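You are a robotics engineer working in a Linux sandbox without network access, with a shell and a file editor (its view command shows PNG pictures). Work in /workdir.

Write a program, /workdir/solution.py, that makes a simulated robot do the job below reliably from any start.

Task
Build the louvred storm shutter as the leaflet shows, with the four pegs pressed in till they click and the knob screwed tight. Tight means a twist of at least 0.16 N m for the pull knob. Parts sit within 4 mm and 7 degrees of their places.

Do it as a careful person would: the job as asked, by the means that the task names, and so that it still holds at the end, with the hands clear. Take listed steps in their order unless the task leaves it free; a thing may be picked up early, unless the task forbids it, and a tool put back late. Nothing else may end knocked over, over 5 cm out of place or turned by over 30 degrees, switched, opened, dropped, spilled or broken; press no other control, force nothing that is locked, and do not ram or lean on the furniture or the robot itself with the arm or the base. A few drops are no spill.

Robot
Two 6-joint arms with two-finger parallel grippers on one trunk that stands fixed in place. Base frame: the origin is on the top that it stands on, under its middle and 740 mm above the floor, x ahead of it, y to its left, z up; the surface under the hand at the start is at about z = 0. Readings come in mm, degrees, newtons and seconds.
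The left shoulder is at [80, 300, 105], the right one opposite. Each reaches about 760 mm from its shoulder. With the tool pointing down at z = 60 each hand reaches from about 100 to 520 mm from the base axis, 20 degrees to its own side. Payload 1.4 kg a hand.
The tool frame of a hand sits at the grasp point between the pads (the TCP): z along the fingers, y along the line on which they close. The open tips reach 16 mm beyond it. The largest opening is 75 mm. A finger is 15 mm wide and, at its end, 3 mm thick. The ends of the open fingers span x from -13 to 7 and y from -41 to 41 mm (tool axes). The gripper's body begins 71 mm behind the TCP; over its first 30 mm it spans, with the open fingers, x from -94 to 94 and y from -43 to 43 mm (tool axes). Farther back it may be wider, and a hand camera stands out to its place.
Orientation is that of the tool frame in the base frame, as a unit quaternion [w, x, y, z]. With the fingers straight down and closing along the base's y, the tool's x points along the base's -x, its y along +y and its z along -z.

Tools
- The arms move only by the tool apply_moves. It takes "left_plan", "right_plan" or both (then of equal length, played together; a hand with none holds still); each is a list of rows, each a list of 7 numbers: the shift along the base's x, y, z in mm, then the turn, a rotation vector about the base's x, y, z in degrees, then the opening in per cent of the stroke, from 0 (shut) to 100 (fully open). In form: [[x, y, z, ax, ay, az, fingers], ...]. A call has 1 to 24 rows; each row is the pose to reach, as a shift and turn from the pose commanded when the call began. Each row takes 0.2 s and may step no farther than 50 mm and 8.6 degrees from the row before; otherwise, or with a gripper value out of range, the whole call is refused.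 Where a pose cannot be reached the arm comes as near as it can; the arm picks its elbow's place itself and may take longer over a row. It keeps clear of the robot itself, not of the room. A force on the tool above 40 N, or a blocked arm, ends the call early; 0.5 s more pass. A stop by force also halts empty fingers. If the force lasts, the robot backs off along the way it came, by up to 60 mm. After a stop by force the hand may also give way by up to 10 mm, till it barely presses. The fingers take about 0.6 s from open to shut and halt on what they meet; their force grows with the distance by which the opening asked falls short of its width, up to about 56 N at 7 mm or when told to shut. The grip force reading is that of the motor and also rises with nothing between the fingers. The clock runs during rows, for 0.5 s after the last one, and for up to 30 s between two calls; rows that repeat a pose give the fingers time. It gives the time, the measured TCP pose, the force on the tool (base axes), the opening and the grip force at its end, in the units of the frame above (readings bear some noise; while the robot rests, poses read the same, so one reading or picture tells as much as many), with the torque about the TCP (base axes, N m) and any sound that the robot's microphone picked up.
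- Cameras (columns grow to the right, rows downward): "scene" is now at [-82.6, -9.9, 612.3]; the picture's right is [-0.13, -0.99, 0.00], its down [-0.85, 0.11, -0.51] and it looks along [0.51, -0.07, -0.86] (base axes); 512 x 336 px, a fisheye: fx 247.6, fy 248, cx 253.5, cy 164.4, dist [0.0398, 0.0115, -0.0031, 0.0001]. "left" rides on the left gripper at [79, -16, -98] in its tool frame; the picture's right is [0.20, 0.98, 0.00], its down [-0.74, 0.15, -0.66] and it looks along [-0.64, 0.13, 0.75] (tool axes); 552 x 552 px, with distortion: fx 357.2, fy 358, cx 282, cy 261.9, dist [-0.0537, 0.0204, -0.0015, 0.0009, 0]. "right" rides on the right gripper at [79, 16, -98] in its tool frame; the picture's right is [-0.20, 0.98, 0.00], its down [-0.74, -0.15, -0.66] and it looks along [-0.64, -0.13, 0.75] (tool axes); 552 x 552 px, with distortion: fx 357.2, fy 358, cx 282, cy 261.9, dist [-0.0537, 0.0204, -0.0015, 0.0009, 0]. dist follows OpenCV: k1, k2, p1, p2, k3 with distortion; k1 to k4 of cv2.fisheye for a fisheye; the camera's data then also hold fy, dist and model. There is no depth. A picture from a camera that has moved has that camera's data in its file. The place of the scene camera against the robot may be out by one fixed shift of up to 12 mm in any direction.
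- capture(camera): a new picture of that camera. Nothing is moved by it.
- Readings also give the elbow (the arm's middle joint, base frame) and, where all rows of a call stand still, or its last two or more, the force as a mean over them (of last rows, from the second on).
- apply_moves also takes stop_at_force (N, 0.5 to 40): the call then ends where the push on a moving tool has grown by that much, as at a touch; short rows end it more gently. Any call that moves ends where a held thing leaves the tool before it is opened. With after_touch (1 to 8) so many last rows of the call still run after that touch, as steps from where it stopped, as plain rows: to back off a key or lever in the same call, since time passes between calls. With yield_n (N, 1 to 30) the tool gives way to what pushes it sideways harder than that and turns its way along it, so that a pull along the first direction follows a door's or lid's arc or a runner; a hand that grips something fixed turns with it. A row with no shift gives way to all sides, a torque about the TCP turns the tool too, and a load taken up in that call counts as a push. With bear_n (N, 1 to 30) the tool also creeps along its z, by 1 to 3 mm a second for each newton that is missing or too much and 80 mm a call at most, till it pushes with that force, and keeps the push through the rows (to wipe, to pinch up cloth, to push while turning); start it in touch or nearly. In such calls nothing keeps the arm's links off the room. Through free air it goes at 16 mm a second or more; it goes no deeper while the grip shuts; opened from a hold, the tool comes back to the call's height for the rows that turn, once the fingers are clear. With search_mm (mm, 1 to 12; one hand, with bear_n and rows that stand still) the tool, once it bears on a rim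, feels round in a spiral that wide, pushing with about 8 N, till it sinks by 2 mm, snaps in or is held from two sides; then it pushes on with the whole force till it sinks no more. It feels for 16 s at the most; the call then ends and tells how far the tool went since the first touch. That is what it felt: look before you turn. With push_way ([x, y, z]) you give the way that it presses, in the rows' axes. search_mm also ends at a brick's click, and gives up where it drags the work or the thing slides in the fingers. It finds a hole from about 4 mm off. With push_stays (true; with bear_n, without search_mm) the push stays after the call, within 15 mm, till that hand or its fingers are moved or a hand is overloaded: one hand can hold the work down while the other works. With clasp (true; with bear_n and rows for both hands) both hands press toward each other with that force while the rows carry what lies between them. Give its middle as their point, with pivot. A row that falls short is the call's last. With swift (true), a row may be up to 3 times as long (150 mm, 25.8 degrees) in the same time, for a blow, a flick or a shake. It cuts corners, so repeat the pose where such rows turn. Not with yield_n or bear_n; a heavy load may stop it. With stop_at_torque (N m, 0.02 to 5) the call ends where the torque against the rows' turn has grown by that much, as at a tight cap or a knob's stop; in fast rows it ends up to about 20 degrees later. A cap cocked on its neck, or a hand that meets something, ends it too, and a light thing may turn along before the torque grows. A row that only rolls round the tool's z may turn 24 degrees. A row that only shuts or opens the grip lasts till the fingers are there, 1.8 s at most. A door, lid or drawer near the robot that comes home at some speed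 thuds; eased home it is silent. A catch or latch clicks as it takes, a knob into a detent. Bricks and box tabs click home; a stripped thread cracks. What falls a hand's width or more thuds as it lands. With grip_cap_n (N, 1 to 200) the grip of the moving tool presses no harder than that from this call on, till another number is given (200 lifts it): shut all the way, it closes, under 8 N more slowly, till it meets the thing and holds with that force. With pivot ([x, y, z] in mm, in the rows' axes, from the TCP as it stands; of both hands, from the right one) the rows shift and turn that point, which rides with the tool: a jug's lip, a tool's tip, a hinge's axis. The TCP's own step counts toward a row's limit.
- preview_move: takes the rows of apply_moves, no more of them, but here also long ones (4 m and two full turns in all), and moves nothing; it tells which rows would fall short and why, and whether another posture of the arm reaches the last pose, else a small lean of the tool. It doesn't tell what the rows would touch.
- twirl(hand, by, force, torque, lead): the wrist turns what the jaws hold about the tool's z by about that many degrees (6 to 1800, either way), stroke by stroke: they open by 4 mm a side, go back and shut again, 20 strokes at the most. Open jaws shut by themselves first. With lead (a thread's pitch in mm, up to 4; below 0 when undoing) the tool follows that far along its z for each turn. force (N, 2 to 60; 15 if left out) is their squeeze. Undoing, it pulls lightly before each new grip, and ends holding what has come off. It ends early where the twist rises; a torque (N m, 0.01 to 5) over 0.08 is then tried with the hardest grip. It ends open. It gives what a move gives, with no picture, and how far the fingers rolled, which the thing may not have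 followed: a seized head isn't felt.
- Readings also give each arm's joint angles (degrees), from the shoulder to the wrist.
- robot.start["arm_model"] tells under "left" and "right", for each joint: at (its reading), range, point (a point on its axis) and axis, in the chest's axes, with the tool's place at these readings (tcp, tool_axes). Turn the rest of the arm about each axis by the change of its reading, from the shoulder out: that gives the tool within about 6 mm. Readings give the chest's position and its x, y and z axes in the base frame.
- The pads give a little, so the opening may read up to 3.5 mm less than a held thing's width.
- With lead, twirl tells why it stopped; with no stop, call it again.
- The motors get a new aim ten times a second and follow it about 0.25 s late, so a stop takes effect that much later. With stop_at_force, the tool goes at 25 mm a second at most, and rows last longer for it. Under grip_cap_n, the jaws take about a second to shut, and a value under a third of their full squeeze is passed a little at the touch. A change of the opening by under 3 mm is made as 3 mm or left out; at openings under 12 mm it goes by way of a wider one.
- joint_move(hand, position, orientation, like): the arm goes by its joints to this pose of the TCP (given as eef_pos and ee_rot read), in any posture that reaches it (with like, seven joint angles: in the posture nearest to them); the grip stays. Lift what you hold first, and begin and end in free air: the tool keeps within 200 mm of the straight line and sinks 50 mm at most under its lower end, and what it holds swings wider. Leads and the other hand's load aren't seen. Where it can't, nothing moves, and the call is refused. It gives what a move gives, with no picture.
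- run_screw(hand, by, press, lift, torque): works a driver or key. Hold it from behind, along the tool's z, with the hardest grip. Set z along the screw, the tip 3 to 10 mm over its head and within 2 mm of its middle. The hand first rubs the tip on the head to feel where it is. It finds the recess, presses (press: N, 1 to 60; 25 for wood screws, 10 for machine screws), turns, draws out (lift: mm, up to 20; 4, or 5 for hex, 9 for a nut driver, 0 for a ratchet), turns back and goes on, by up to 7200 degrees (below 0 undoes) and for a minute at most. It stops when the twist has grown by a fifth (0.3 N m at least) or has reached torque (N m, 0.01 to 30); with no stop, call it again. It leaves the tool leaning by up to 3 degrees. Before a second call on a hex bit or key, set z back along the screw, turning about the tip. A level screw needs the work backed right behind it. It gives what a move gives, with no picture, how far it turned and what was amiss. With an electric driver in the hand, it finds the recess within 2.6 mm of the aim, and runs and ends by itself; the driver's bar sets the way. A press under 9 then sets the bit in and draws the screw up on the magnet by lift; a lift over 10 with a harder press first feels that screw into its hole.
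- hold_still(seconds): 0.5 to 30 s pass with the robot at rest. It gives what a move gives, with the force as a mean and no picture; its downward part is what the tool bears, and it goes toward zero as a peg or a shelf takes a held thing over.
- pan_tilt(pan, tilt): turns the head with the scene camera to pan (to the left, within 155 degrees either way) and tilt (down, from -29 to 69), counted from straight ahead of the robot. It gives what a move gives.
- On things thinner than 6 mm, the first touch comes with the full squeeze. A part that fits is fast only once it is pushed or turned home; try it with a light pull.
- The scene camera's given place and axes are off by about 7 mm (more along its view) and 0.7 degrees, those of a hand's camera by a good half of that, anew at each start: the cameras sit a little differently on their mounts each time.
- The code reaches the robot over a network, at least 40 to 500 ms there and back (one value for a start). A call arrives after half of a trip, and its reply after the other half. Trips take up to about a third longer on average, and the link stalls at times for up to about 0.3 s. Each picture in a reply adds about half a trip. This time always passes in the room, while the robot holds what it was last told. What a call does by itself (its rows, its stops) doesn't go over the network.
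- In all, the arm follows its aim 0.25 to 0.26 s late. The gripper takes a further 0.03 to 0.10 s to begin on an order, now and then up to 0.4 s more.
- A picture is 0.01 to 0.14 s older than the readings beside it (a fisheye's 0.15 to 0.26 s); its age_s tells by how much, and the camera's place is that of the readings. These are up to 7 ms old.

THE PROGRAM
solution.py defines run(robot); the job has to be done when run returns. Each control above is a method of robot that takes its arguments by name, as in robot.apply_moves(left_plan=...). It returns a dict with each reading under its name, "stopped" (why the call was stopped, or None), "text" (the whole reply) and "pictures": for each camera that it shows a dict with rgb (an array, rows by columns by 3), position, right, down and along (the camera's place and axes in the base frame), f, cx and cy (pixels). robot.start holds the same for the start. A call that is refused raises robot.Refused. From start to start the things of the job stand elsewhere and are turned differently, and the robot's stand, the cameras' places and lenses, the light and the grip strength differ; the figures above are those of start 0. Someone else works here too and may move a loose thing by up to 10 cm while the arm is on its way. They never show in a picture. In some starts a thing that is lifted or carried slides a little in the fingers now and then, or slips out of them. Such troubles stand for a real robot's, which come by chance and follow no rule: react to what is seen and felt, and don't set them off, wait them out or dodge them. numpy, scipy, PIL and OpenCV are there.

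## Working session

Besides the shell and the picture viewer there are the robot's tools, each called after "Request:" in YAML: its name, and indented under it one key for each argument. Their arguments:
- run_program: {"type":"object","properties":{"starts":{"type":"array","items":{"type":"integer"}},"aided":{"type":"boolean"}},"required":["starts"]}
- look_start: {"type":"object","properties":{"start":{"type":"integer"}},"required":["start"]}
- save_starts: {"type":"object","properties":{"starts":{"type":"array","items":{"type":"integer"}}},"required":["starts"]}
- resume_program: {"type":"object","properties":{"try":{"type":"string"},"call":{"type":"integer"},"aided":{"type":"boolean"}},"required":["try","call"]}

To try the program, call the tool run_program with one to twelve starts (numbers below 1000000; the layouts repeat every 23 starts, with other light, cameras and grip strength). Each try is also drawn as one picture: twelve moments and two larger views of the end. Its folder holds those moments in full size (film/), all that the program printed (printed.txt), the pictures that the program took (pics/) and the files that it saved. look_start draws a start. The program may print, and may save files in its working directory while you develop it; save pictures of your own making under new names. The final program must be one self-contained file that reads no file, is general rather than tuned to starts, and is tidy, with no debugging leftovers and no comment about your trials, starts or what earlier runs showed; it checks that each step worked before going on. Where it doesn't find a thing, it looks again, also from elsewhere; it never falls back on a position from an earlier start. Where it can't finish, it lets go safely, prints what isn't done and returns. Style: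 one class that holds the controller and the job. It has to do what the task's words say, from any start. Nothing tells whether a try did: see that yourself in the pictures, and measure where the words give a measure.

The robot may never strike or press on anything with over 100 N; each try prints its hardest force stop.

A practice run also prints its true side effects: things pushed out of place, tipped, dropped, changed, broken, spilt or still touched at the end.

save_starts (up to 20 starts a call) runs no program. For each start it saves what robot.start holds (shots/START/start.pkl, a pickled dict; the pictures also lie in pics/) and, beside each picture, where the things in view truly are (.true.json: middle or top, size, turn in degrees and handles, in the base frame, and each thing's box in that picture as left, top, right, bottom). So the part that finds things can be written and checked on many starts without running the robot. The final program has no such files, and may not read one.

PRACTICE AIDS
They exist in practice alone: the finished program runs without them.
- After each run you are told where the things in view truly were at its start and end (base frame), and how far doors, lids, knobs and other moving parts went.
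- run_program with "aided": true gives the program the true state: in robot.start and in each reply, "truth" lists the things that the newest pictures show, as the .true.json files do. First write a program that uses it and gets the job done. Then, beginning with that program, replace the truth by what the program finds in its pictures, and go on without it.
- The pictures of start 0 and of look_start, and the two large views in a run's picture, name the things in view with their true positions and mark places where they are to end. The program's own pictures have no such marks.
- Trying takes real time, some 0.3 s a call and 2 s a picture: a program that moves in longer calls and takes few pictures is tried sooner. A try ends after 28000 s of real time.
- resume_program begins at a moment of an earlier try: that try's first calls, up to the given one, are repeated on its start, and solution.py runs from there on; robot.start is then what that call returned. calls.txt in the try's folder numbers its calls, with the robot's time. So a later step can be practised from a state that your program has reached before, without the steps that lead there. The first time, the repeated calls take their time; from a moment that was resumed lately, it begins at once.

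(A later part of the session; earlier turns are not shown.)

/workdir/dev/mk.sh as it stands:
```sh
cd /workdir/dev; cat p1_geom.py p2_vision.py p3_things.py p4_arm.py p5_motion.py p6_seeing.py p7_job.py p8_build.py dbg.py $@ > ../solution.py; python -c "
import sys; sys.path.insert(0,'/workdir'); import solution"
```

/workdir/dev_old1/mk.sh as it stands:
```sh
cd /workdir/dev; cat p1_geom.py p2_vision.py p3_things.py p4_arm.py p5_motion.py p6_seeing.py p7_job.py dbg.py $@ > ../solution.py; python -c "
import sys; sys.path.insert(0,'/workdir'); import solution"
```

```bash
cd /workdir/dev; cat p7_job.py dbg.py
```

```text
    # ------------------------------------------------------------ planning how a part gets to its seat

    def tools_at(self, place, grasp):
        """The tool poses for a grasp at a place; a round part is only ever held with level jaws."""
        tools = place.poses @ grasp.pose
        return tools[np.abs(tools[:, 2, 1]) < 0.13] if place.kind.round else tools

    def best_tool(self, arm, room, place, grasp):
        """The easiest tool pose for a grasp at a place: (effort, pose)."""
        tools, best = self.tools_at(place, grasp), (math.inf, None)
        awkward = self.ease(arm, tools)
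        for n in np.argsort(awkward):
            if awkward[n] >= best[0]:
                break
            T = tools[n]
            if isinstance(place, Seat):
                effort = self.effort(arm, room, T, [place.away], grasp.width + 6)
            else:
                effort = self.effort(arm, room, T, [place.away, -55 * T[:3, 2]], grasp.opening)
            best = min(best, (effort, T), key=lambda option: option[0])
        return best

    def free_places(self, part, count):
        """Places picked at random where the part can lie on the bench, well apart from everything."""
        kind, places = part.shape, []
        room = Room(None, [thing for thing in self.things if thing is not part])
        outline = kind.points[::1 + len(kind.points) // 40]
        for _ in range(15 * count):
            row, column = self.random.integers([50, 0], [330, MAP.shape[1]])
            rest = kind.rests[0] if kind.round else kind.rests[self.random.integers(len(kind.rests))]
            pose = shift(MAP[row, column] + 1.0 * Z) @ turn(Z * self.random.uniform(0, 360)) @ rest
            reach = min(length(pose[:3, 3] - arm_base(hand)) for hand in HANDS)
            if (reach < 480 and self.bench[row, np.clip(column + np.array([-90, 90]), 0, MAP.shape[1] - 1)].all()
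                    and room.distances(apply(pose, outline)).min() > 35):
                places.append(Place(kind, pose))
                if len(places) == count:
                    break
        return places

    def meeting(self, kind, giver, given, taker, taken):
        """How one hand can offer its part to the other: (effort, the giver's tool pose, the taker's grasp)."""
        random, options = np.random.default_rng(1), []
        offers = np.tile(np.eye(4), (3000, 1, 1))
        offers[:, :3, :3] = Rotation.random(3000, random).as_matrix()
        offers[:, :3, 3] = random.uniform([200, -130, 140], [400, 130, 220], (3000, 3))
        slack = np.minimum(*(joint_room(giver.joints(offers @ shift(-back * Z), rough=True)) for back in (0, 50)))
        offers, slack = offers[slack > 10], slack[slack > 10]
        fingers = tool_balls(giver.hand, given.opening, given.pose)
        for pose in kind.turns @ taken.pose:
            if between(fingers, tool_balls(taker.hand, taken.opening + 6, pose)) > 22:
                tools = offers @ inverse(given.pose) @ pose
                both = np.minimum.reduce([slack] + [joint_room(taker.joints(tools @ shift(-back * Z), rough=True))
                                                    for back in (0, 60)])
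                options += [(20 / both[n], offers[n], tools[n], pose) for n in np.flatnonzero(both > 10)]
        rooms = [self.room(arm, self.loose(kind), alone=True) for arm in (giver, taker)]
        for effort, offer, tool, pose in sorted(options, key=lambda option: option[0])[:40]:
            giving, taking = giver.joints(offer, rough=True), taker.joints(tool, rough=True)
            if (rooms[0].clearance(giving, given.width, (kind, inverse(given.pose))) > 35
                    and rooms[1].clearance(taking, taken.opening) > 35
                    and between(giver.balls(giving, given.opening), taker.balls(taking, taken.opening + 6)) > 20):
                return effort, offer, Grasp(pose, taken.width, taken.cost, taken.final)
        return math.inf, None, None

    def plan(self, part, seat, relays):
        """The cheapest chain of holds (arm, grasp) and places from where the part is to its seat: (cost, chain)."""
        kind = part.shape
        holder = next((arm for arm in self.arms if arm.load is part), None)
        places = [Place(kind, part.pose), seat, *self.free_places(part, relays)]
        holds = [(holder, Grasp(inverse(holder.hold), holder.grasp.width, 0, holder.grasp.final))] if holder else []
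        holds += itertools.product(self.arms, kind.grasps)
        nodes, rooms = places + holds, {arm: self.room(arm, [part], alone=True) for arm in self.arms}
        poses, spots = np.array([place.poses for place in places]), np.array([place.pose[:3, 3] for place in places])
        detours = (cdist(spots, spots[:2]).sum(1) - length(spots[1] - spots[0])) / 500
        costs = np.full((len(nodes), len(nodes)), np.inf)
        for n, (arm, grasp) in enumerate(holds, len(places)):
            tools = poses @ grasp.pose
            usable = (tools[..., 2, 2] < 0) & ((np.abs(tools[..., 2, 1]) < 0.13) | (not kind.round))
            awkward = np.full(usable.shape, np.inf)
            awkward[usable] = self.ease(arm, tools[usable])
            costs[:len(places), n] = awkward.min(1) + grasp.cost
            costs[n, :len(places)] = awkward.min(1) + detours + 3
            costs[n, 1] = awkward[1].min() if grasp.final else np.inf
            for m, (taker, taken) in enumerate(holds, len(places)):
                if taker is not arm and not kind.round:
                    costs[n, m] = 5 + taken.cost + 6 * (kind is STRIP and taken.final)
        if holder:
            costs[0], costs[:, len(places)] = np.inf, np.inf
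            costs[0, len(places)] = 0.01

        def checked_cost(a, b):
            if min(a, b) >= len(places):
                return costs[a, b] + self.meeting(kind, *nodes[a], *nodes[b])[0]
            if a == 0 and holder:
                return costs[a, b]
            place, (arm, grasp) = nodes[min(a, b)], nodes[max(a, b)]
            effort = self.best_tool(arm, rooms[arm], place, grasp)[0]
            return effort + (grasp.cost if a < b else 0 if place is seat else detours[b] + 3)

        path = cheapest_path(costs, checked_cost, 500)
        if path is None:
            return math.inf, []
        return sum(costs[edge] for edge in zip(path, path[1:])), [nodes[n] for n in path]

    def best_plan(self, parts, seat):
        """The part that gets to the seat most easily, and its chain; places on the bench are tried if need be."""
        options = []
        for relays in (0, 120, 400):
            options += [(*self.plan(part, seat, relays), part) for part in parts]
            cost, chain, part = min(options, key=lambda option: option[0])
            if cost < (math.inf if relays else 12 if seat.kind is SLAT else 7):
                return part, chain
        raise Setback(f"no hand can bring a {seat.kind.name} to its seat")

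    # ------------------------------------------------------------ taking, passing on and putting down

    def close_on(self, arm, part, grasp):
        """Shuts the fingers on the part, which comes to lie square between the pads."""
        self.grip(arm, 0)
        if not grasp.width - 4.5 < arm.width < grasp.width + 2:
            print('  closed to', arm.width)
            self.grip(arm, grasp.opening)
            part.sure = False
            raise Setback(f"the {arm.hand} hand missed the {part.shape.name}")
        hold = inverse(arm.pose()) @ part.pose
        hold = max(hold @ part.shape.turns, key=lambda T: np.trace(T[:3, :3] @ grasp.pose[:3, :3]))
        across = hold[:3, :3] @ grasp.pose[:3, 1]
        hold = shift(PAD) @ turn(np.degrees(cross(across, Y))) @ shift(-PAD) @ hold
        hold[1, 3] = inverse(grasp.pose)[1, 3]
        arm.load, arm.hold, arm.grasp = part, hold, grasp
        arm.carry()

    def let_go(self, arm, opening):
        arm.load = None
        self.grip(arm, opening)

    def reach_for(self, arm, part, T, together=False):
        """Brings the open fingers round the part; their pose T follows it as it is seen from ever nearer."""
        self.travel(arm, arm.joints(T @ shift(-60 * Z)), together)
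        for mm, standoff, pace in ((3, 25, 0.6), (1, 0, 0.3)):
            before = part.pose
            if not self.measure(arm, self.photograph(arm), part, part.doubt(mm)):
                part.sure = False
                raise Setback(f"the {part.shape.name} is not where it was")
            step = gap(before, part.pose) * ([1, 1, 1, 0, 0, 1] if part.shape.round else 1)
            T = nudged(before, step) @ inverse(before) @ T
            self.glide(arm, T @ shift(-standoff * Z), pace)
        if length(gap(arm.pose(), T)[:3]) > 7:
            arm.barred.append(arm.q)
            part.sure = False
            raise Setback(f"something is in the way of the {arm.hand} hand")
        self.settle(arm, T, 1.0)

    def pick(self, arm, part, grasp):
        place = Place(part.shape, part.pose)
        arm.opening = grasp.opening
        self.reach_for(arm, part, self.best_tool(arm, self.room(arm, [part], alone=True), place, grasp)[1])
        self.close_on(arm, part, grasp)
        self.glide(arm, shift(place.away) @ arm.pose(), free=False)
        self.see_load(arm, self.photograph(arm))

    def put_down(self, arm, place):
        part, grasp = arm.load, Grasp(inverse(arm.hold), arm.grasp.width)
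        T = self.best_tool(arm, self.room(arm, alone=True), place, grasp)[1]
        goal = T @ arm.hold
        self.travel(arm, arm.joints(shift(40 * Z) @ T))
        self.see_load(arm, self.photograph(arm))
        T = goal @ inverse(arm.hold)
        T[2, 3] -= min(apply(T, TIP_CORNERS)[:, 2].min(), 0) + 1
        self.glide(arm, T, 0.25, free=False)
        self.let_go(arm, grasp.opening)
        part.pose, part.sure = shift(-Z * part.lowest()) @ part.pose, False
        self.glide(arm, arm.pose() @ shift(-55 * Z), 0.5)
        self.measure(arm, self.photograph(arm), part, part.doubt(3), 0.7)

    def hand_over(self, giver, taken):
        taker, part = self.other(giver), giver.load
        given = Grasp(inverse(giver.hold), giver.grasp.width)
        _, offer, taken = self.meeting(part.shape, giver, given, taker, taken)
        self.travel(giver, giver.joints(offer))
        self.grip(giver, 0)
        self.see_load(giver, self.photograph(giver))
        taker.opening = taken.opening + 6
        self.reach_for(taker, part, part.pose @ taken.pose, together=True)
        self.close_on(taker, part, taken)
        self.let_go(giver, given.opening + 2)
        self.glide(giver, giver.pose() @ shift(-50 * Z), 0.6)
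        self.see_load(taker, self.photograph(taker))

    def candidates(self, kind):
        """Loose parts of a kind that a hand's camera has seen closely; it looks for one if there is none."""
        for _ in range(kind.count + 4):
            if kind is SLAT and not self.slots:
                racks = self.all_of(RACK)
                self.look_at(racks[0].pose[:3, 3] + 40 * Z, 280, racks[0]) if racks else self.survey()
                continue
            parts = [part for part in self.loose(kind) if self.on_frame(part.pose[:3, 3])] or self.loose(kind)
            parts = sorted(parts, key=lambda part: (part.lowest() > 3, part.pose[1, 3]))[:1 if kind is SLAT else None]
            unsure = [part for part in parts if not part.sure]
            if not parts or kind in self.dropped:
                self.dropped.discard(kind)
                self.seek(kind)
            elif unsure:
                self.look_at(unsure[0].pose[:3, 3], 200 if kind.round else 290, unsure[0])
                if unsure[0] in self.things and not unsure[0].sure:
                    self.forget(unsure[0])
            else:
                return parts
        raise Setback(f"no {kind.name} is to be made out")

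    def fetch(self, seat):
        """Gets a part for the seat into a hand that can put it there: (arm, the part's pose on letting go)."""
        for _ in range(8):
            holder = next((arm for arm in self.arms if arm.load), None)
            part, chain = self.best_plan([holder.load] if holder else self.candidates(seat.kind), seat)
            if not holder:
                self.pick(chain[1][0], part, chain[1][1])
            elif chain[2] is seat:
                return holder, self.best_tool(holder, self.room(holder, alone=True), seat, chain[1][1])[1] @ holder.hold
            elif isinstance(chain[2], Place):
                self.put_down(holder, chain[2])
            else:
                self.hand_over(holder, chain[2][1])
        raise Setback(f"the {seat.kind.name} does not come to hand as it should")


# ======== development only
import pickle, time, traceback, os
np.set_printoptions(precision=2, suppress=True, linewidth=170)
_print = print; LOG = []
def print(*a): LOG.append(' '.join(map(str, a)))
import io, base64, zlib
class Counted:
    def __init__(s, robot, n=0): s.robot, s.calls, s.start, s.Refused = robot, n, robot.start, robot.Refused
    def __getattr__(s, name):
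        f = getattr(s.robot, name)
        def call(**k): s.calls += 1; return f(**k)
        return call
def statics():
    d = {}
    for k, v in globals().items():
        if isinstance(v, Shape) or k in ('Arm', 'Thing', 'Seat', 'Place', 'Grasp'): d[k] = v
    return d
def dump(state):
    ids = {id(v): k for k, v in statics().items()}
    def conv(o):
        if id(o) in ids: return ('static', ids[id(o)])
        if isinstance(o, (Arm, Thing, Place, Grasp)):
            if id(o) not in seen: seen[id(o)] = len(objs); objs.append(None); objs[seen[id(o)]] = (type(o).__name__, conv(o.__dict__))
            return ('obj', seen[id(o)])
        if isinstance(o, dict): return ('dict', [(conv(k), conv(v)) for k, v in o.items()])
        if isinstance(o, (list, tuple, set)): return (type(o).__name__, [conv(v) for v in o])
        return ('raw', o)
    seen, objs = {}, []; top = conv(state)
    return zlib.compress(pickle.dumps((top, objs)))
def undump(blob):
    top, objs = pickle.loads(zlib.decompress(blob)); S = statics(); made = [object.__new__(S[k]) for k, _ in objs]
    def conv(o):
        k, v = o
        return {'static': lambda: S[v], 'obj': lambda: made[v], 'dict': lambda: {conv(a): conv(b) for a, b in v}, 'raw': lambda: v,
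                'list': lambda: [conv(a) for a in v], 'tuple': lambda: tuple(conv(a) for a in v), 'set': lambda: {conv(a) for a in v}}[k]()
    for m, (_, d) in zip(made, objs): m.__dict__.update(conv(d))
    return conv(top)
CK = None
class Dev(ShutterBuilder):
    def checkpoint(s, name):
        if not hasattr(s.robot, 'calls'): return
        state = {k: v for k, v in s.__dict__.items() if k not in ('robot', 'grippers', 'pans', 'pic', 'last', 'seen')}
        open(f'ck_{s.robot.calls}_{name.replace(" ", "")}.bin', 'wb').write(dump(state))
    def fill(s, seat):
        s.checkpoint(seat.name); print(seat.name, f't{s.t:.0f} call{s.robot.calls}'); super().fill(seat)
    def restore(s):
        s.__dict__.update(undump(base64.b64decode(CK))); s.robot.calls = CK_CALL; [setattr(x, 'done', x.part is not None) for x in s.seats if not hasattr(x, 'done')]; s.balances = {k: v for k, v in s.balances.items() if len(v) == 3}
    n = 0; t = 0; truth = {}; store = []; texts = []; moves = []
    def take_readings(s, reply):
        s.t = reply['t']; s.last = reply; s.texts.append(reply['text'])
        return super().take_readings(reply)
    def photograph(s, arm):
        s.flush()
        data = s.robot.capture(camera=arm.hand)
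        s.seen = data.get('truth', [])
        data = data['pictures'][arm.hand]
        p = Picture(data, arm.pose() @ arm.mount, s.balances.get(arm.hand)); s.balances[arm.hand] = p.balance
        s.n += 1; p.fits = []; p.tag = f'{s.n} {arm.hand[0]} t{s.t:.0f}'; s.pic = p
        s.store.append(dict(n=s.n, hand=arm.hand, data=data, pose=p.pose, balance=p.balance, width=arm.width, tool=arm.pose(), q=arm.q, meas=[]))
        return p
    def play(s, arm, aims, **o):
        q0 = arm.q
        try: return super().play(arm, aims, **o)
        finally:
            extra = [l for l in s.last['text'].split('\n') if not l.startswith(('t:', 'left_', 'right_', 'chest', 'head')) and 'joints allow' not in l]
            s.moves.append(f"t{s.t:.1f} {arm.hand[0]} rows{len(aims)} q{arm.q.round(1)} lead{(aims[-1] - arm.q).round(1)} p{arm.pose()[:3, 3].round(1)} F{s.last[arm.hand + '_wrist_force']} w{arm.width} {' '.join(extra)}")
            if extra: print('   TEXT', s.t, extra)
    def flush(s):
        p = getattr(s, 'pic', None)
        if p is None: return
        im = np.clip(p.rgb[..., ::-1] * 1.2, 0, 255).astype(np.uint8).copy()
        for f in p.fits:
            if hasattr(f, 'marks'):
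                for x, g in zip(f.marks[0], f.marks[2]):
                    cv2.circle(im, tuple(np.round(np.clip(x, -999, 999) * 8).astype(int).tolist()), 8, (0, 255, 0) if g else (0, 0, 255), -1, cv2.LINE_AA, 3)
        if not p.fisheye: im = im[::-1, ::-1].copy()
        cv2.putText(im, p.tag, (5, 24), 0, .9, (0, 255, 255), 2)
        cv2.imwrite(f'd{s.n:03d}.jpg', im); s.pic = None
    def measure(s, arm, picture, thing, doubt, *aa, **kw):
        g = thing.pose.copy(); c0 = picture.pose.copy(); t0 = time.process_time(); real = picture.fit; fits = []
        def spy(*a, **k): fits.append(real(*a, **k)); return fits[-1]
        picture.fit = spy; f = super().measure(arm, picture, thing, doubt, *aa, **kw); del picture.fit
        b = f or max(fits, key=Fit.worth); picture.fits.append(b); name = name_of(thing.shape)
        s.store[-1]['meas'].append(dict(name=name, guess=g, doubt=doubt, cam=c0, fit=b.pose, ok=f is not None, count=b.count, share=b.share))
        print(f'   #{s.n} {arm.hand[0]} {name}{"*" if thing is arm.load else ""} {"ok" if f else "NO"} n{b.count} {b.share:.2f}/{b.ends:.1f} x{len(fits)} d', gap(g, b.pose).round(1), f'{time.process_time() - t0:.1f}s')
        return f
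    def settle(s, arm, goal, *a, **k):
        t = s.t; e = gap(arm.pose(), goal); ok = super().settle(arm, goal, *a, **k)
        if VERBOSE: print(f'   settle {arm.hand[0]} {ok} {s.t - t:.0f}s', e.round(1), '->', gap(arm.pose(), goal).round(1))
        return ok
    def route(s, arm, goal, room):
        t0 = time.process_time(); p = super().route(arm, goal, room)
        if VERBOSE or p is None: print(f'   route {arm.hand[0]} t{s.t:.0f}', goal.round(), None if p is None else len(p), f'{time.process_time() - t0:.1f}s')
        return p
    def overview(s):
        s.flush(); p = super().overview(); s.n += 1; p.fits = []; p.tag = f'{s.n} scene t{s.t:.0f}'; s.pic = p
        return p
    def survey(s):
        super().survey()
        print('  survey', [(name_of(t.shape), t.pose[:2, 3].round().tolist()) for t in s.things if t.shape in (FRAME, STRIP, PEG, KNOB, RACK, BLOCK, REST, LEAFLET)])
    def best_plan(s, parts, seat):
        t0 = time.process_time(); part, chain = super().best_plan(parts, seat)
        gs = seat.kind.grasps
        print('  plan', '>'.join('@' + str(c.pose[:2, 3].round()) if isinstance(c, Place) else c[0].hand[0].upper() + str(gs.index(c[1]) if c[1] in gs else 'h') for c in chain), f't{s.t:.0f} {time.process_time() - t0:.1f}s')
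        return part, chain
    def forget(s, part):
        print('  forget', part.shape.name, part.pose[:3, 3].round()); super().forget(part)
    def look_at(s, point, distance, target=None):
        print('  look_at', point.round(), target and target.shape.name); super().look_at(point, distance, target)
def name_of(shape): return getattr(shape, 'name', '?')
VERBOSE = False
def run(robot):
    if CK and 'left_joint angles' not in robot.start: robot.start = robot.hold_still(seconds=0.5)
    d = Dev(Counted(robot))
    if CK: d.restore()
    try: d.build()
    except Exception: print(traceback.format_exc()[-500:])
    d.flush(); print('END t', d.t); open('log.txt', 'w').write('\n'.join(LOG) + '\n'); _print('\n'.join(l for l in LOG if not l.startswith('  '))[-300:])
    open('moves.txt', 'w').write('\n'.join(d.moves)); open('texts.txt', 'w').write('\n\n'.join(d.texts))
    pickle.dump(d.store, open('store.pkl', 'wb'))
```

```bash
cd /workdir/dev; cat p8_build.py
```

```text
    # ------------------------------------------------------------ seating the parts

    def line_up(self, arm, goal, tolerance):
        """Brings the load to the goal by eye."""
        for _ in range(5):
            picture = self.photograph(arm)
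            self.see_load(arm, picture)
            seen = self.see_frame(arm, picture)
            corners = arm.load.shape.corners
            miss = np.linalg.norm(apply(arm.load.pose, corners) - apply(goal, corners), axis=1).max()
            print('  miss', round(miss, 1), gap(arm.load.pose, goal))
            self.settle(arm, goal @ inverse(arm.hold), min(max(tolerance / 2, 0.6), 2))
            if length(gap(arm.load.pose, goal)[:3]) > 6:
                break
            if seen and miss < tolerance:
                return
        raise Setback(f"the {arm.load.shape.name} does not line up")

    def lower(self, arm, goal, up, pace=0.25):
        """Takes the load to the goal, and gives by how much it stays short of it."""
        self.glide(arm, goal @ inverse(arm.hold), pace, free=False)
        print('  lowered', gap(goal, arm.load.pose))
        return (arm.load.pose[:3, 3] - goal[:3, 3]) @ up

    def deepest(self, arm, home, up, opening, least):
        """How far short of home the load has to be let go, for the fingers to open freely."""
        room = self.room(arm, alone=True)
        return next((short for short in np.arange(least, 20, 0.5)
                     if room.clearance(arm.joints(shift(up * short) @ home @ inverse(arm.hold)), opening) > 1), 20)

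    def leave(self, arm, seat, opening):
        """Lets the load go in its seat."""
        seat.part = arm.load
        self.let_go(arm, opening)

    def inspect(self, arm, seat, doubt, mm, degrees):
        """Measures the part in the seat, if need be from other sides; one that is too far off counts as loose."""
        part = seat.part
        for view in range(4):
            if view:
                arm = self.face(part.bounds(), 200 if part.shape.round else 280) or arm
            picture = self.photograph(arm)
            self.see_frame(arm, picture)
            if self.measure(arm, picture, part, doubt + part.doubt(2.5 * view + 0.1)):
                off = seat.misfit()
                print('  seated', off)
                if (np.abs(off[:3]) < mm).all() and length(off[3:]) < degrees:
                    return
                if view:
                    break
        else:
            self.forget(part)
            self.dropped.add(part.shape)
        seat.part = None
        raise Setback(f"the {part.shape.name} is not in its seat")

    def insert_slat(self, arm, seat, goal):
        slat, up = arm.load, seat.up
        home = seat.home @ inverse(seat.pose) @ goal
        self.travel(arm, arm.joints(shift(up * 72) @ home @ inverse(arm.hold)))
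        self.line_up(arm, shift(up * 64) @ home, 4)
        for short in (34, self.deepest(arm, home, up, 12, 5)):
            if self.lower(arm, shift(up * short) @ home, up) > 6:
                self.lower(arm, shift(up * 64) @ home, up)
                raise Setback("the slat does not go into its slots")
        self.leave(arm, seat, 14)
        slat.pose = home
        self.glide(arm, shift(up * 50) @ arm.pose(), 0.5)
        self.inspect(arm, seat, slat.doubt(1.5), 3.5, 6)

    def lay_strip(self, arm, seat, goal):
        """Sets the strip's near end down, draws it against the end rail, and then lowers the far end."""
        strip, home = arm.load, seat.home @ inverse(seat.pose) @ goal
        near = home[:3, 0] * np.sign(inverse(arm.hold)[0, 3])
        inward = unit((self.frame.pose[:3, 3] - home[:3, 3]) * [1, 1, 0])
        heel = shift(home[:3, 3] + 147 * near - 6 * Z)

        def staged(rise, ahead, aside, lean):
            return shift(rise * Z + ahead * near + aside * inward) @ heel @ turn(cross(Z, near) * lean) @ inverse(heel) @ home

        self.travel(arm, arm.joints(staged(40, -5, 3, 3) @ inverse(arm.hold)))
        for _ in range(3):
            self.line_up(arm, staged(18, -5, 3, 3), 3)
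            for stage in ((1.5, -5, 3, 3), (1.5, 4, 2.5, 3), (2, 3.5, 2.5, -0.7), (2, 2, 0.3, -0.7)):
                self.lower(arm, staged(*stage), Z, 0.15)
            picture = self.photograph(arm)
            self.see_load(arm, picture)
            self.see_frame(arm, picture)
            ends = apply(strip.pose @ inverse(home), heel[:3, 3] - np.outer([0, 294], near))
            print('  now', gap(home, strip.pose), ends[:, 2])
            if (ends[:, 2] < [RAIL_TOP - 2, RAIL_TOP - 3.5]).all():
                break
            self.lower(arm, staged(18, 0, 3, 3), Z)
        else:
            raise Setback("the cover strip does not go down between the rails")
        self.leave(arm, seat, 28)
        strip.pose = home
        self.glide(arm, shift(45 * Z + 25 * near) @ arm.pose(), 0.5)
        self.inspect(arm, seat, spread(home, [2, 2, 0.5], [0.5, 0.2, 0.5]), [3, 4, 2.5], 4)

    def strip_offset(self, arm, home):
        """By how much the strip's hole lies beside the frame's hole under this peg."""
        strip = min(self.all_of(STRIP), key=lambda strip: length(strip.pose[:3, 3] - home[:3, 3]))
        self.measure(arm, self.photograph(arm), strip, spread(strip.pose, [0.7, 0.7, 0.2], [0.2, 0.05, 0.2]))
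        holes = apply(strip.pose, np.outer([-136.2, 136.2], X))
        return min((holes - home[:3, 3]) * [1, 1, 0], key=length)

    def start_peg(self, arm, seat, goal):
        """Feeds the peg through the strip's hole, pecking round if need be, and stands it in the frame's."""
        peg, home = arm.load, seat.home @ inverse(seat.pose) @ goal
        self.travel(arm, arm.joints(shift(Z * 60) @ home @ inverse(arm.hold)))
        self.line_up(arm, shift(Z * 42) @ home, 8)
        self.clicked = False
        offset, across = self.strip_offset(arm, home), arm.pose()[:3, 1] * [1, 1, 0]
        print('  offset', offset)
        for ahead, aside in ((0, 0), (2.3, 0), (-2.3, 0), (0, 2), (0, -2), (4.6, 0), (-4.6, 0)):
            aim = shift(ahead * cross(across, Z) + aside * across) @ home
            self.line_up(arm, shift(offset + Z * 30) @ aim, 1.2)
            if self.lower(arm, shift(offset + Z * 15) @ aim, Z, 0.08) < 7:
                break
            self.lower(arm, shift(offset + Z * 28) @ aim, Z)
        else:
            raise Setback("the peg does not find its hole")
        self.settle(arm, shift(Z * 15) @ aim @ inverse(arm.hold), 0.8)
        self.lower(arm, shift(Z * self.deepest(arm, home, Z, 24, 8)) @ aim, Z, 0.08)
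        self.leave(arm, seat, 28)
        peg.pose = shift(Z * 10) @ home
        self.glide(arm, shift(Z * 15) @ arm.pose() @ shift(-30 * Z), 0.4)
        self.inspect(arm, seat, spread(home, [2, 2, 3], 3), [5, 5, 17], 10)

    def press_peg(self, seat):
        """Presses on the peg's head with shut fingertips, harder and harder till it clicks."""
        peg, top, options = seat.part, seat.home[:3, 3] + 8 * Z, []
        tools = combined(shift(top), fan(Z, range(0, 360, 15)), fan(Y, (-10, -20, -30, -40)), DOWN, shift([-6, 0, -15]))
        for arm in self.arms:
            room = self.room(arm, [peg], alone=True)
            for T in tools:
                effort = self.effort(arm, room, T, [35 * (Z - T[:3, 2] / 2)], 0)
                if effort < math.inf:
                    levers = (carried(top - T[:3, 3]) @ jacobian(arm.hand, arm.joints(T)))[2]
                    options.append((effort + 2 * np.abs(levers[3:]).sum() + angle(T[:3, 2], -Z) / 10, len(options), arm, T, levers))
        if not options:
            raise Setback("no hand can press the peg")
        arm, T, levers = min(options)[2:]
        print('  press with', arm.hand, min(options)[0], angle(T[:3, 2], -Z), levers)
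        above = shift(35 * (Z - T[:3, 2] / 2)) @ T
        arm.opening = 30
        self.travel(arm, arm.joints(above))
        picture = self.photograph(arm)
        self.see_frame(arm, picture)
        self.measure(arm, picture, peg, spread(peg.pose, [1, 1, 3], 2))
        proud = max(peg.pose[2, 3] - seat.home[2, 3], 0)
        beside = (apply(peg.pose, 8 * Z) - top) * [1, 1, 0]
        print('  proud', proud, gap(seat.home, peg.pose))
        arm.opening = 0
        self.glide(arm, shift(beside + Z * (proud + 12)) @ T)
        self.settle(arm, shift(beside + Z * (proud + 5)) @ T)
        self.glide(arm, T, 0.1, free=False)
        q = arm.joints(T)
        for newtons in range(5, 36, 5):
            if self.clicked:
                break
            lead = np.degrees(-newtons * np.degrees(levers) / 1000 / arm.STIFFNESS)
            reply = self.sweep(arm, [q + arm.lag(q, np.sign(lead) * (np.abs(lead) > 0.3)) + lead], 0.2)
            print('  press', newtons, gap(T, arm.pose()), reply[arm.hand + '_wrist_force'])
        self.sweep(arm, [q], 0.3)
        self.glide(arm, shift(Z * 20) @ T, free=False)
        arm.opening = 30
        self.glide(arm, above, free=False)
        peg.pose = seat.home if self.clicked else peg.pose
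        self.inspect(arm, seat, spread(seat.home, [0.7, 0.7, 2 if self.clicked else 5], 1.5), [4, 4, 5 if self.clicked else 2.5], 6)

    def stroke(self, arm, seat):
        """The longest run of tool poses, 5 degrees apart, by which the arm can turn the knob on its stud."""
        upright = pose_of(seat.home[:3, 3] + KNOB_GRIP * Z, arm_base(arm.hand) - seat.home[:3, 3], -Z)
        tools, room = upright @ fan(Z, range(-150, 151, 5)), self.room(arm, self.all_of(KNOB), alone=True)
        free = [self.effort(arm, room, T, [6 * Z], 44) < math.inf for T in tools]
        runs = [[n for n, _ in run] for usable, run in itertools.groupby(enumerate(free), lambda each: each[1]) if usable]
        tools = tools[max(runs, key=len, default=[])]
        ends = np.flatnonzero(self.ease(arm, shift(35 * Z) @ tools) < math.inf)
        return tools[ends[0]:ends[-1] + 1] if len(ends) else tools[:0]

    def roll(self, arm, tools, height, free=False):
        """Takes the tool through these poses, raised by the height; gives the torque then felt about the vertical."""
        reply = self.follow(arm, [arm.joints(shift(height * Z) @ T) for T in tools], free=free)
        return abs(reply[arm.hand + "_torque"][2])

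    def start_knob(self, arm, seat, goal):
        """Sets the knob on its stud, turns it back to find the thread, and then gives it a first turn."""
        knob, tools = arm.load, self.stroke(arm, seat)
        if len(tools) < 10:
            raise Setback("the hand has no room to turn the knob")
        first = int(np.argmin(self.ease(arm, shift(35 * Z) @ tools) - tools[:, :3, 0] @ self.frame.pose[:3, 1]))
        home = pose_of(seat.home[:3, 3], (tools[first] @ arm.hold)[:3, 0], Z)
        self.make_way(arm, arm.joints(tools, rough=True))
        self.travel(arm, arm.joints(shift(Z * 35) @ home @ inverse(arm.hold)))
        self.line_up(arm, shift(Z * 25) @ home, 8)
        for _ in range(4):
            self.line_up(arm, shift(Z * 14) @ home, 1.2)
            self.lower(arm, shift(Z * 3) @ home, Z, 0.08)
            picture = self.photograph(arm)
            self.see_load(arm, picture)
            self.see_frame(arm, picture)
            print('  on stud', gap(home, knob.pose))
            if knob.pose[2, 3] - home[2, 3] < 7.5:
                break
            self.lower(arm, shift(Z * 14) @ home, Z)
        else:
            raise Setback("the knob does not find its stud")
        turns = tools @ inverse(tools[first]) @ home @ inverse(arm.hold)
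        self.roll(arm, turns[first::-1], 4)
        self.roll(arm, turns, 3.5)
        self.leave(arm, seat, 44)
        knob.pose = shift(Z * 5.5) @ home
        self.glide(arm, shift(Z * 25) @ arm.pose())
        self.inspect(arm, seat, spread(home, [1, 1, 2], 2), [3, 3, 9], 8)

    def screw_knob(self, seat):
        """Runs the knob down with a light grip that slips at the end, then turns it firmly till it is tight."""
        knob = seat.part
        arm, tools = max(((arm, self.stroke(arm, seat)) for arm in self.arms), key=lambda option: len(option[1]))
        if len(tools) < 10:
            raise Setback("no hand has room to turn the knob")
        arm.opening, before, friction, firm = 44, math.inf, 0.0, 0
        self.make_way(arm, arm.joints(tools, rough=True))
        self.travel(arm, arm.joints(shift(32 * Z) @ tools[0]))
        for _ in range(3600 // (5 * len(tools)) + 4):
            picture = self.photograph(arm)
            self.see_frame(arm, picture)
            if not self.measure(arm, picture, knob, spread(seat.home, [0.3, 0.3, 1], 0.5)):
                self.inspect(arm, seat, spread(seat.home, [1, 1, 2], 2), [3, 3, 9], 8)
                raise Setback("the knob is not to be made out on its stud")
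            height = seat.misfit()[2]
            firm += firm > 0 or height < 2 and before - height < len(tools) / 180
            before = height
            self.settle(arm, shift(height * Z) @ tools[0], 2)
            self.grip(arm, 0, grip_cap_n=15 if not firm else 45 if firm < 3 else 200)
            for piece in np.array_split(np.arange(1, len(tools)), len(tools) // 3 if firm else 1):
                twist = self.roll(arm, tools[piece], height - 0.5) - friction
                print('  twist', round(height, 2), firm, round(twist, 2), friction)
                if firm and twist > TIGHT:
                    break
            self.grip(arm, 44)
            felt = self.roll(arm, tools[piece[-1]::-1], height, free=True)
            friction = friction if firm else felt
            if firm and twist > TIGHT:
                self.glide(arm, shift(30 * Z) @ arm.pose())
                self.inspect(arm, seat, spread(seat.home, [1, 1, 1], 1), 3, 6)
                return
        raise Setback("the knob does not come tight")

    # ------------------------------------------------------------ the job

    def lay_out_seats(self):
        """The seats in the leaflet's order."""
        F, lean = self.frame.pose, turn(X * SLOT_LEAN)
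        self.seats = [Seat(f"slat {n + 1}", SLAT, F @ shift([0, 102 - SLOT_PITCH * n, 23.9]) @ lean, (F @ lean)[:3, 2], 10, 62)
                      for n in range(SLAT.count)]
        self.seats += [Seat(f"cover strip {n + 1}", STRIP, F @ shift([x, 0, COMB_TOP + 6]) @ turn(Z * 90), Z, 5, 40)
                       for n, x in enumerate((89.25, -89.25))]
        self.seats += [Seat(f"peg {n + 1}", PEG, F @ shift(hole + 19.6 * Z), Z, 13, 45) for n, hole in enumerate(PEG_HOLES)]
        self.seats += [Seat("knob", KNOB, F @ shift([0, 159, RAIL_TOP + 14.8]), Z, 5, 35)]

    def recover(self):
        """After a setback: notes a part that was lost, and gets the hands out of harm's way."""
        for arm in self.arms:
            if arm.load and arm.width < arm.grasp.width - 4.5:
                part, arm.load = arm.load, None
                self.forget(part)
                self.dropped.add(part.shape)
            if arm.pose()[2, 3] < 100:
                try:
                    self.glide(arm, shift(50 * Z) @ arm.pose(), free=False)
                except Setback:
                    pass

    def fill(self, seat):
        if seat.part is None:
            insert = {SLAT: self.insert_slat, STRIP: self.lay_strip, PEG: self.start_peg, KNOB: self.start_knob}[seat.kind]
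            arm, goal = self.fetch(seat)
            insert(arm, seat, goal)
        if seat.kind is PEG:
            self.press_peg(seat)
        if seat.kind is KNOB:
            self.screw_knob(seat)
        seat.done = True

    def persist(self, step, *arguments, tries=4):
        for left in reversed(range(tries)):
            try:
                return step(*arguments)
            except Setback as setback:
                print('SETBACK', setback)
                self.recover()
                if not left:
                    raise

    def prepare(self):
        for arm in self.arms:
            self.reset_aim(arm)
        self.persist(self.survey)
        self.lay_out_seats()
        for arm in self.arms:
            self.persist(self.calibrate, arm)

    def build(self):
        self.prepare()
        for last, seat in zip(self.seats[:1] + self.seats, self.seats):
            if seat.kind is not last.kind:
                self.persist(self.survey)
            self.persist(self.fill, seat)
```

```bash
cd /workdir/dev; sh mk.sh; cat lg.sh; ls /workdir/runs | tail -5
```

```text
# lg.sh RUN from to : compact log
cut -c1-${4:-130} /workdir/runs/*$1*/log.txt | sed -n "$2,$3p" | grep -v 'frame ok' | sed 's/  */ /g; s/\[ /[/g; s/ [0-9.]*s$//; s/cover //'
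024_start16
025_start16
026_start16
027_start16
028_start16
```

Request:
run_program:
  starts: [16,12,7]

```text
start 16: the program ran to its end; ended at 208 s after 77 calls; force stops 0; side effects: shutter slat6 is still touched; picture: runs/029_start16/film.png
truly, at the start (base frame, mm): louvre slat middle [369.0, 521.0, 29.0], turned -114.0 degrees; louvre slat middle [356.0, 492.0, 29.0], turned -114.0 degrees; louvre slat middle [344.0, 464.0, 29.0], turned -114.0 degrees; louvre slat middle [331.0, 436.0, 29.0], turned -114.0 degrees; louvre slat middle [318.0, 407.0, 29.0], turned -114.0 degrees; louvre slat middle [306.0, 379.0, 29.0], turned -114.0 degrees; louvre slat middle [293.0, 351.0, 29.0], turned -114.0 degrees; cover strip middle [286.0, -169.0, 20.0], turned -3.0 degrees; cover strip middle [283.0, -223.0, 20.0], turned -3.0 degrees; shutter peg middle [261.0, -411.0, 8.0], turned 129.0 degrees; shutter peg middle [495.0, -276.0, 8.0], turned -51.0 degrees; shutter peg middle [432.0, -320.0, 8.0], turned -15.0 degrees; shutter peg middle [468.0, -95.0, 8.0], turned 154.0 degrees; pull knob middle [487.0, -390.0, 14.0], turned 19.0 degrees; peg block middle [293.0, -295.0, 11.0], turned -90.0 degrees; bead rest middle [285.0, -196.0, 7.0], turned -93.0 degrees
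truly, at the end (base frame, mm): louvre slat middle [369.0, 521.0, 29.0], turned -114.0 degrees; louvre slat middle [356.0, 492.0, 29.0], turned -114.0 degrees; louvre slat middle [344.0, 464.0, 29.0], turned -114.0 degrees; louvre slat middle [331.0, 436.0, 29.0], turned -114.0 degrees; louvre slat middle [318.0, 407.0, 29.0], turned -114.0 degrees; louvre slat middle [306.0, 379.0, 29.0], turned -114.0 degrees; louvre slat middle [313.0, 151.0, 124.0], turned -90.0 degrees; cover strip middle [286.0, -169.0, 20.0], turned -3.0 degrees; cover strip middle [283.0, -223.0, 20.0], turned -3.0 degrees; shutter peg middle [261.0, -411.0, 8.0], turned 129.0 degrees; shutter peg middle [495.0, -276.0, 8.0], turned -51.0 degrees; shutter peg middle [432.0, -320.0, 8.0], turned -15.0 degrees; shutter peg middle [468.0, -95.0, 8.0], turned 154.0 degrees; pull knob middle [487.0, -390.0, 14.0], turned 19.0 degrees; shutter frame middle [313.0, 90.0, 30.0], turned -90.0 degrees; peg block middle [293.0, -295.0, 11.0], turned -90.0 degrees
           ~~~~~~~~~~~~^^^^^^
  File "solution.py", line 1854, in fill
    insert(arm, seat, goal)
    ~~~~~~^^^^^^^^^^^^^^^^^
  File "solution.py", line 1638, in insert_slat
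    raise Setback("the slat does not go into its slots")
<run_path>.Setback: the slat does not go into its slots

END t 208.2

start 12: the program ran to its end; ended at 159 s after 62 calls; force stops 0; side effects: shutter slat6 is still touched; shutter slat6 does not stay where it was left; picture: runs/029_start12/film.png
truly, at the start (base frame, mm): louvre slat middle [376.0, 482.0, 29.0], turned -79.0 degrees; louvre slat middle [382.0, 451.0, 29.0], turned -79.0 degrees; louvre slat middle [388.0, 421.0, 29.0], turned -79.0 degrees; louvre slat middle [394.0, 390.0, 29.0], turned -79.0 degrees; louvre slat middle [399.0, 360.0, 29.0], turned -79.0 degrees; louvre slat middle [405.0, 329.0, 29.0], turned -79.0 degrees; louvre slat middle [411.0, 299.0, 29.0], turned -79.0 degrees; cover strip middle [338.0, -208.0, 20.0], turned 0.0 degrees; cover strip middle [338.0, -262.0, 20.0], turned 0.0 degrees; shutter peg middle [565.0, -306.0, 8.0], turned -106.0 degrees; shutter peg middle [545.0, -237.0, 8.0], turned 46.0 degrees; shutter peg middle [519.0, -131.0, 8.0], turned 69.0 degrees; shutter peg middle [48.0, -143.0, 8.0], turned -112.0 degrees; pull knob middle [350.0, -469.0, 14.0], turned 147.0 degrees; slat holder middle [394.0, 390.0, 11.0], turned -79.0 degrees; bead rest middle [338.0, -235.0, 7.0], turned -90.0 degrees
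truly, at the end (base frame, mm): louvre slat middle [376.0, 482.0, 29.0], turned -79.0 degrees; louvre slat middle [310.0, 121.0, 77.0], turned -89.0 degrees; cover strip middle [338.0, -208.0, 20.0], turned 0.0 degrees; cover strip middle [338.0, -262.0, 20.0], turned 0.0 degrees; shutter peg middle [565.0, -306.0, 8.0], turned -106.0 degrees; shutter peg middle [545.0, -237.0, 8.0], turned 46.0 degrees; shutter peg middle [519.0, -131.0, 8.0], turned 69.0 degrees; shutter peg middle [48.0, -143.0, 8.0], turned -112.0 degrees; pull knob middle [350.0, -469.0, 14.0], turned 147.0 degrees; shutter frame middle [311.0, 36.0, 52.0], turned -89.0 degrees; peg block middle [293.0, -345.0, 11.0], turned -90.0 degrees; bead rest middle [338.0, -235.0, 7.0], turned -90.0 degrees; leaflet middle [676.0, 110.0, 133.0], turned -94.0 degrees
slat 1 t87 call27
SETBACK the slat does not go into its slots
slat 1 t141 call50
SETBACK the slat does not go into its slots
slat 1 t154 call58
SETBACK the left camera does not make out the slat in the hand
slat 1 t156 call60
SETBACK the left camera does not make out the slat in the hand
END t 158.7

start 7: the program ran to its end; ended at 592 s after 290 calls; force stops 0; side effects: shutter slat1 is still touched; picture: runs/029_start7/film.png
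truly, at the start (base frame, mm): louvre slat middle [340.0, 280.0, 29.0], turned -90.0 degrees; louvre slat middle [340.0, 249.0, 29.0], turned -90.0 degrees; louvre slat middle [340.0, 218.0, 29.0], turned -90.0 degrees; louvre slat middle [340.0, 187.0, 29.0], turned -90.0 degrees; louvre slat middle [340.0, 156.0, 29.0], turned -90.0 degrees; louvre slat middle [341.0, 125.0, 29.0], turned -90.0 degrees; louvre slat middle [341.0, 94.0, 29.0], turned -90.0 degrees; cover strip middle [310.0, -417.0, 20.0], turned -2.0 degrees; cover strip middle [308.0, -471.0, 20.0], turned -2.0 degrees; shutter peg middle [136.0, -584.0, 8.0], turned -94.0 degrees; shutter peg middle [509.0, -240.0, 8.0], turned -63.0 degrees; shutter peg middle [549.0, -534.0, 8.0], turned 166.0 degrees; pull knob middle [431.0, -534.0, 14.0], turned -7.0 degrees; slat holder middle [340.0, 187.0, 11.0], turned -90.0 degrees; shutter frame middle [313.0, -160.0, 30.0], turned -90.0 degrees; bead rest middle [309.0, -444.0, 7.0], turned -92.0 degrees
truly, at the end (base frame, mm): louvre slat middle [339.0, 278.0, 29.0], turned -90.0 degrees; louvre slat middle [313.0, -273.0, 128.0], turned -89.0 degrees; louvre slat middle [312.0, -194.0, 23.0], turned -90.0 degrees; louvre slat middle [312.0, -160.0, 23.0], turned -90.0 degrees; louvre slat middle [312.0, -126.0, 23.0], turned -90.0 degrees; louvre slat middle [311.0, -92.0, 23.0], turned -90.0 degrees; louvre slat middle [314.0, -58.0, 23.0], turned -90.0 degrees; cover strip middle [310.0, -417.0, 20.0], turned -2.0 degrees; cover strip middle [308.0, -471.0, 20.0], turned -2.0 degrees; shutter peg middle [136.0, -584.0, 8.0], turned -94.0 degrees; shutter peg middle [549.0, -534.0, 8.0], turned 166.0 degrees; shutter frame middle [313.0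, -160.0, 30.0], turned -90.0 degrees; bead rest middle [309.0, -444.0, 7.0], turned -92.0 degrees; slat holder middle [340.0, 185.0, 11.0], turned -90.0 degrees; peg block middle [293.0, -545.0, 11.0], turned -90.0 degrees; leaflet middle [667.0, -162.0, 133.0], turned -88.0 degrees
           ~~~~~~~~~~~~^^^^^^
  File "solution.py", line 1854, in fill
    insert(arm, seat, goal)
    ~~~~~~^^^^^^^^^^^^^^^^^
  File "solution.py", line 1638, in insert_slat
    raise Setback("the slat does not go into its slots")
<run_path>.Setback: the slat does not go into its slots

END t 591.8
```

```bash
cd /workdir/dev; sh lg.sh 029_start16 1 200 | tail -70
```

```text
 survey [('leaflet', [599.0, 118.0]), ('frame', [321.0, 94.0]), ('strip', [304.0, -170.0]), ('cover strip', [312.0, -226.0]
slat 1 t101 call29
 look_at [334. 440. 40.] rack of slats
 #8 l rack of slats ok n831 0.90/0.9 x1 d [2.5 0.9 -0.1 0.5 -0.3 0.8]
 look_at [299. 355. 27.] slat
 #9 l slat ok n163 0.99/1.0 x1 d [2.6 -1.6 -3.1 -1. -0.9 0.1]
 plan @[302. 354.]>L2>@[320. 190.] t125
 #10 l slat ok n184 0.97/0.9 x1 d [1.4 0.4 0.6 0.2 0.9 -0.4]
 #11 l slat ok n174 0.94/0.9 x1 d [-0.3 -0.8 0.2 -0.3 0.3 0. ]
 #12 l slat* ok n121 0.95/0.8 x1 d [-1.7 1. 2.1 -0. 0. -0.1]
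 plan @[300. 355.]>Lh>@[320. 190.] t145
 #13 l slat* ok n105 0.82/0.8 x1 d [-0.2 0.1 -0.1 -0. 0.1 0. ]
 miss 7.5 [1.36 5.12 -4.43 0.02 -0.24 -0.26]
 #14 l slat* ok n107 0.84/0.9 x1 d [-0.1 0.1 -0.1 0. 0.1 0.1]
 miss 2.2 [-0.08 1.77 0.59 0.17 -0.03 0.18]
 lowered [-0.43 5. 13.6 2.53 0.61 -1.71]
 lowered [1.25 1.83 -0.5 -0.13 -0.06 0.52]
SETBACK the slat does not go into its slots
slat 1 t167 call56
 plan @[322. 155.]>Lh>@[320. 190.] t167
 #15 l slat* ok n110 0.85/0.8 x1 d [-0.1 0.1 -0.2 0. 0.4 0.2]
 miss 7.4 [-0.83 3.17 -5.15 -0.08 -0.4 -0.77]
 #16 l slat* ok n108 0.84/0.9 x1 d [0.1 0.1 -0.1 0. 0. 0.1]
 miss 1.9 [0.72 0.57 1.34 0.04 -0.18 -0.44]
 lowered [-1.49 3. 13.95 2.39 0.48 -2.04]
 lowered [1.74 0.87 0.55 -0.13 -0.26 0.05]
SETBACK the slat does not go into its slots
slat 1 t181 call63
 plan @[322. 155.]>Lh>@[320. 190.] t181
 #17 l slat* ok n107 0.83/0.8 x1 d [-0. 0. -0.1 -0. 0.2 0.1]
 miss 8.3 [-1.06 4.37 -6.07 0.07 -0.25 -0.37]
 #18 l slat* ok n109 0.84/0.8 x1 d [0.1 0. -0. 0. -0. -0. ]
 miss 2.3 [0.75 0.86 1.13 -0.12 -0.46 0.01]
 lowered [-0.87 3.24 13.19 2.64 0.52 -2.02]
 lowered [2.07 1.14 1.31 -0.03 -0.22 0.16]
SETBACK the slat does not go into its slots
slat 1 t195 call70
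 plan @[322. 156.]>Lh>@[320. 190.] t195
 #19 l slat* ok n110 0.85/0.8 x1 d [-0.2 0.1 -0.1 0. 0.2 0.2]
 miss 7.4 [-0.78 2.18 -6.29 -0.16 -0.24 -0.48]
 #20 l slat* ok n108 0.84/0.8 x1 d [0.1 0. -0. 0. 0. 0. ]
 miss 1.8 [-0.16 1.16 0.66 0.41 0.01 -0.18]
 lowered [-0.77 3.94 13.35 2.7 0.41 -2.36]
 lowered [1.93 1.22 1.39 -0.39 -0.34 0.3 ]
SETBACK the slat does not go into its slots
 File "solution.py", line 1931, in fill
 s.checkpoint(seat.name); print(seat.name, f't{s.t:.0f} call{s.robot.calls}'); super().fill(seat)
 ~~~~~~~~~~~~^^^^^^
 File "solution.py", line 1854, in fill
 insert(arm, seat, goal)
 ~~~~~~^^^^^^^^^^^^^^^^^
 File "solution.py", line 1638, in insert_slat
 raise Setback("the slat does not go into its slots")
<run_path>.Setback: the slat does not go into its slots

END t 208.2
```

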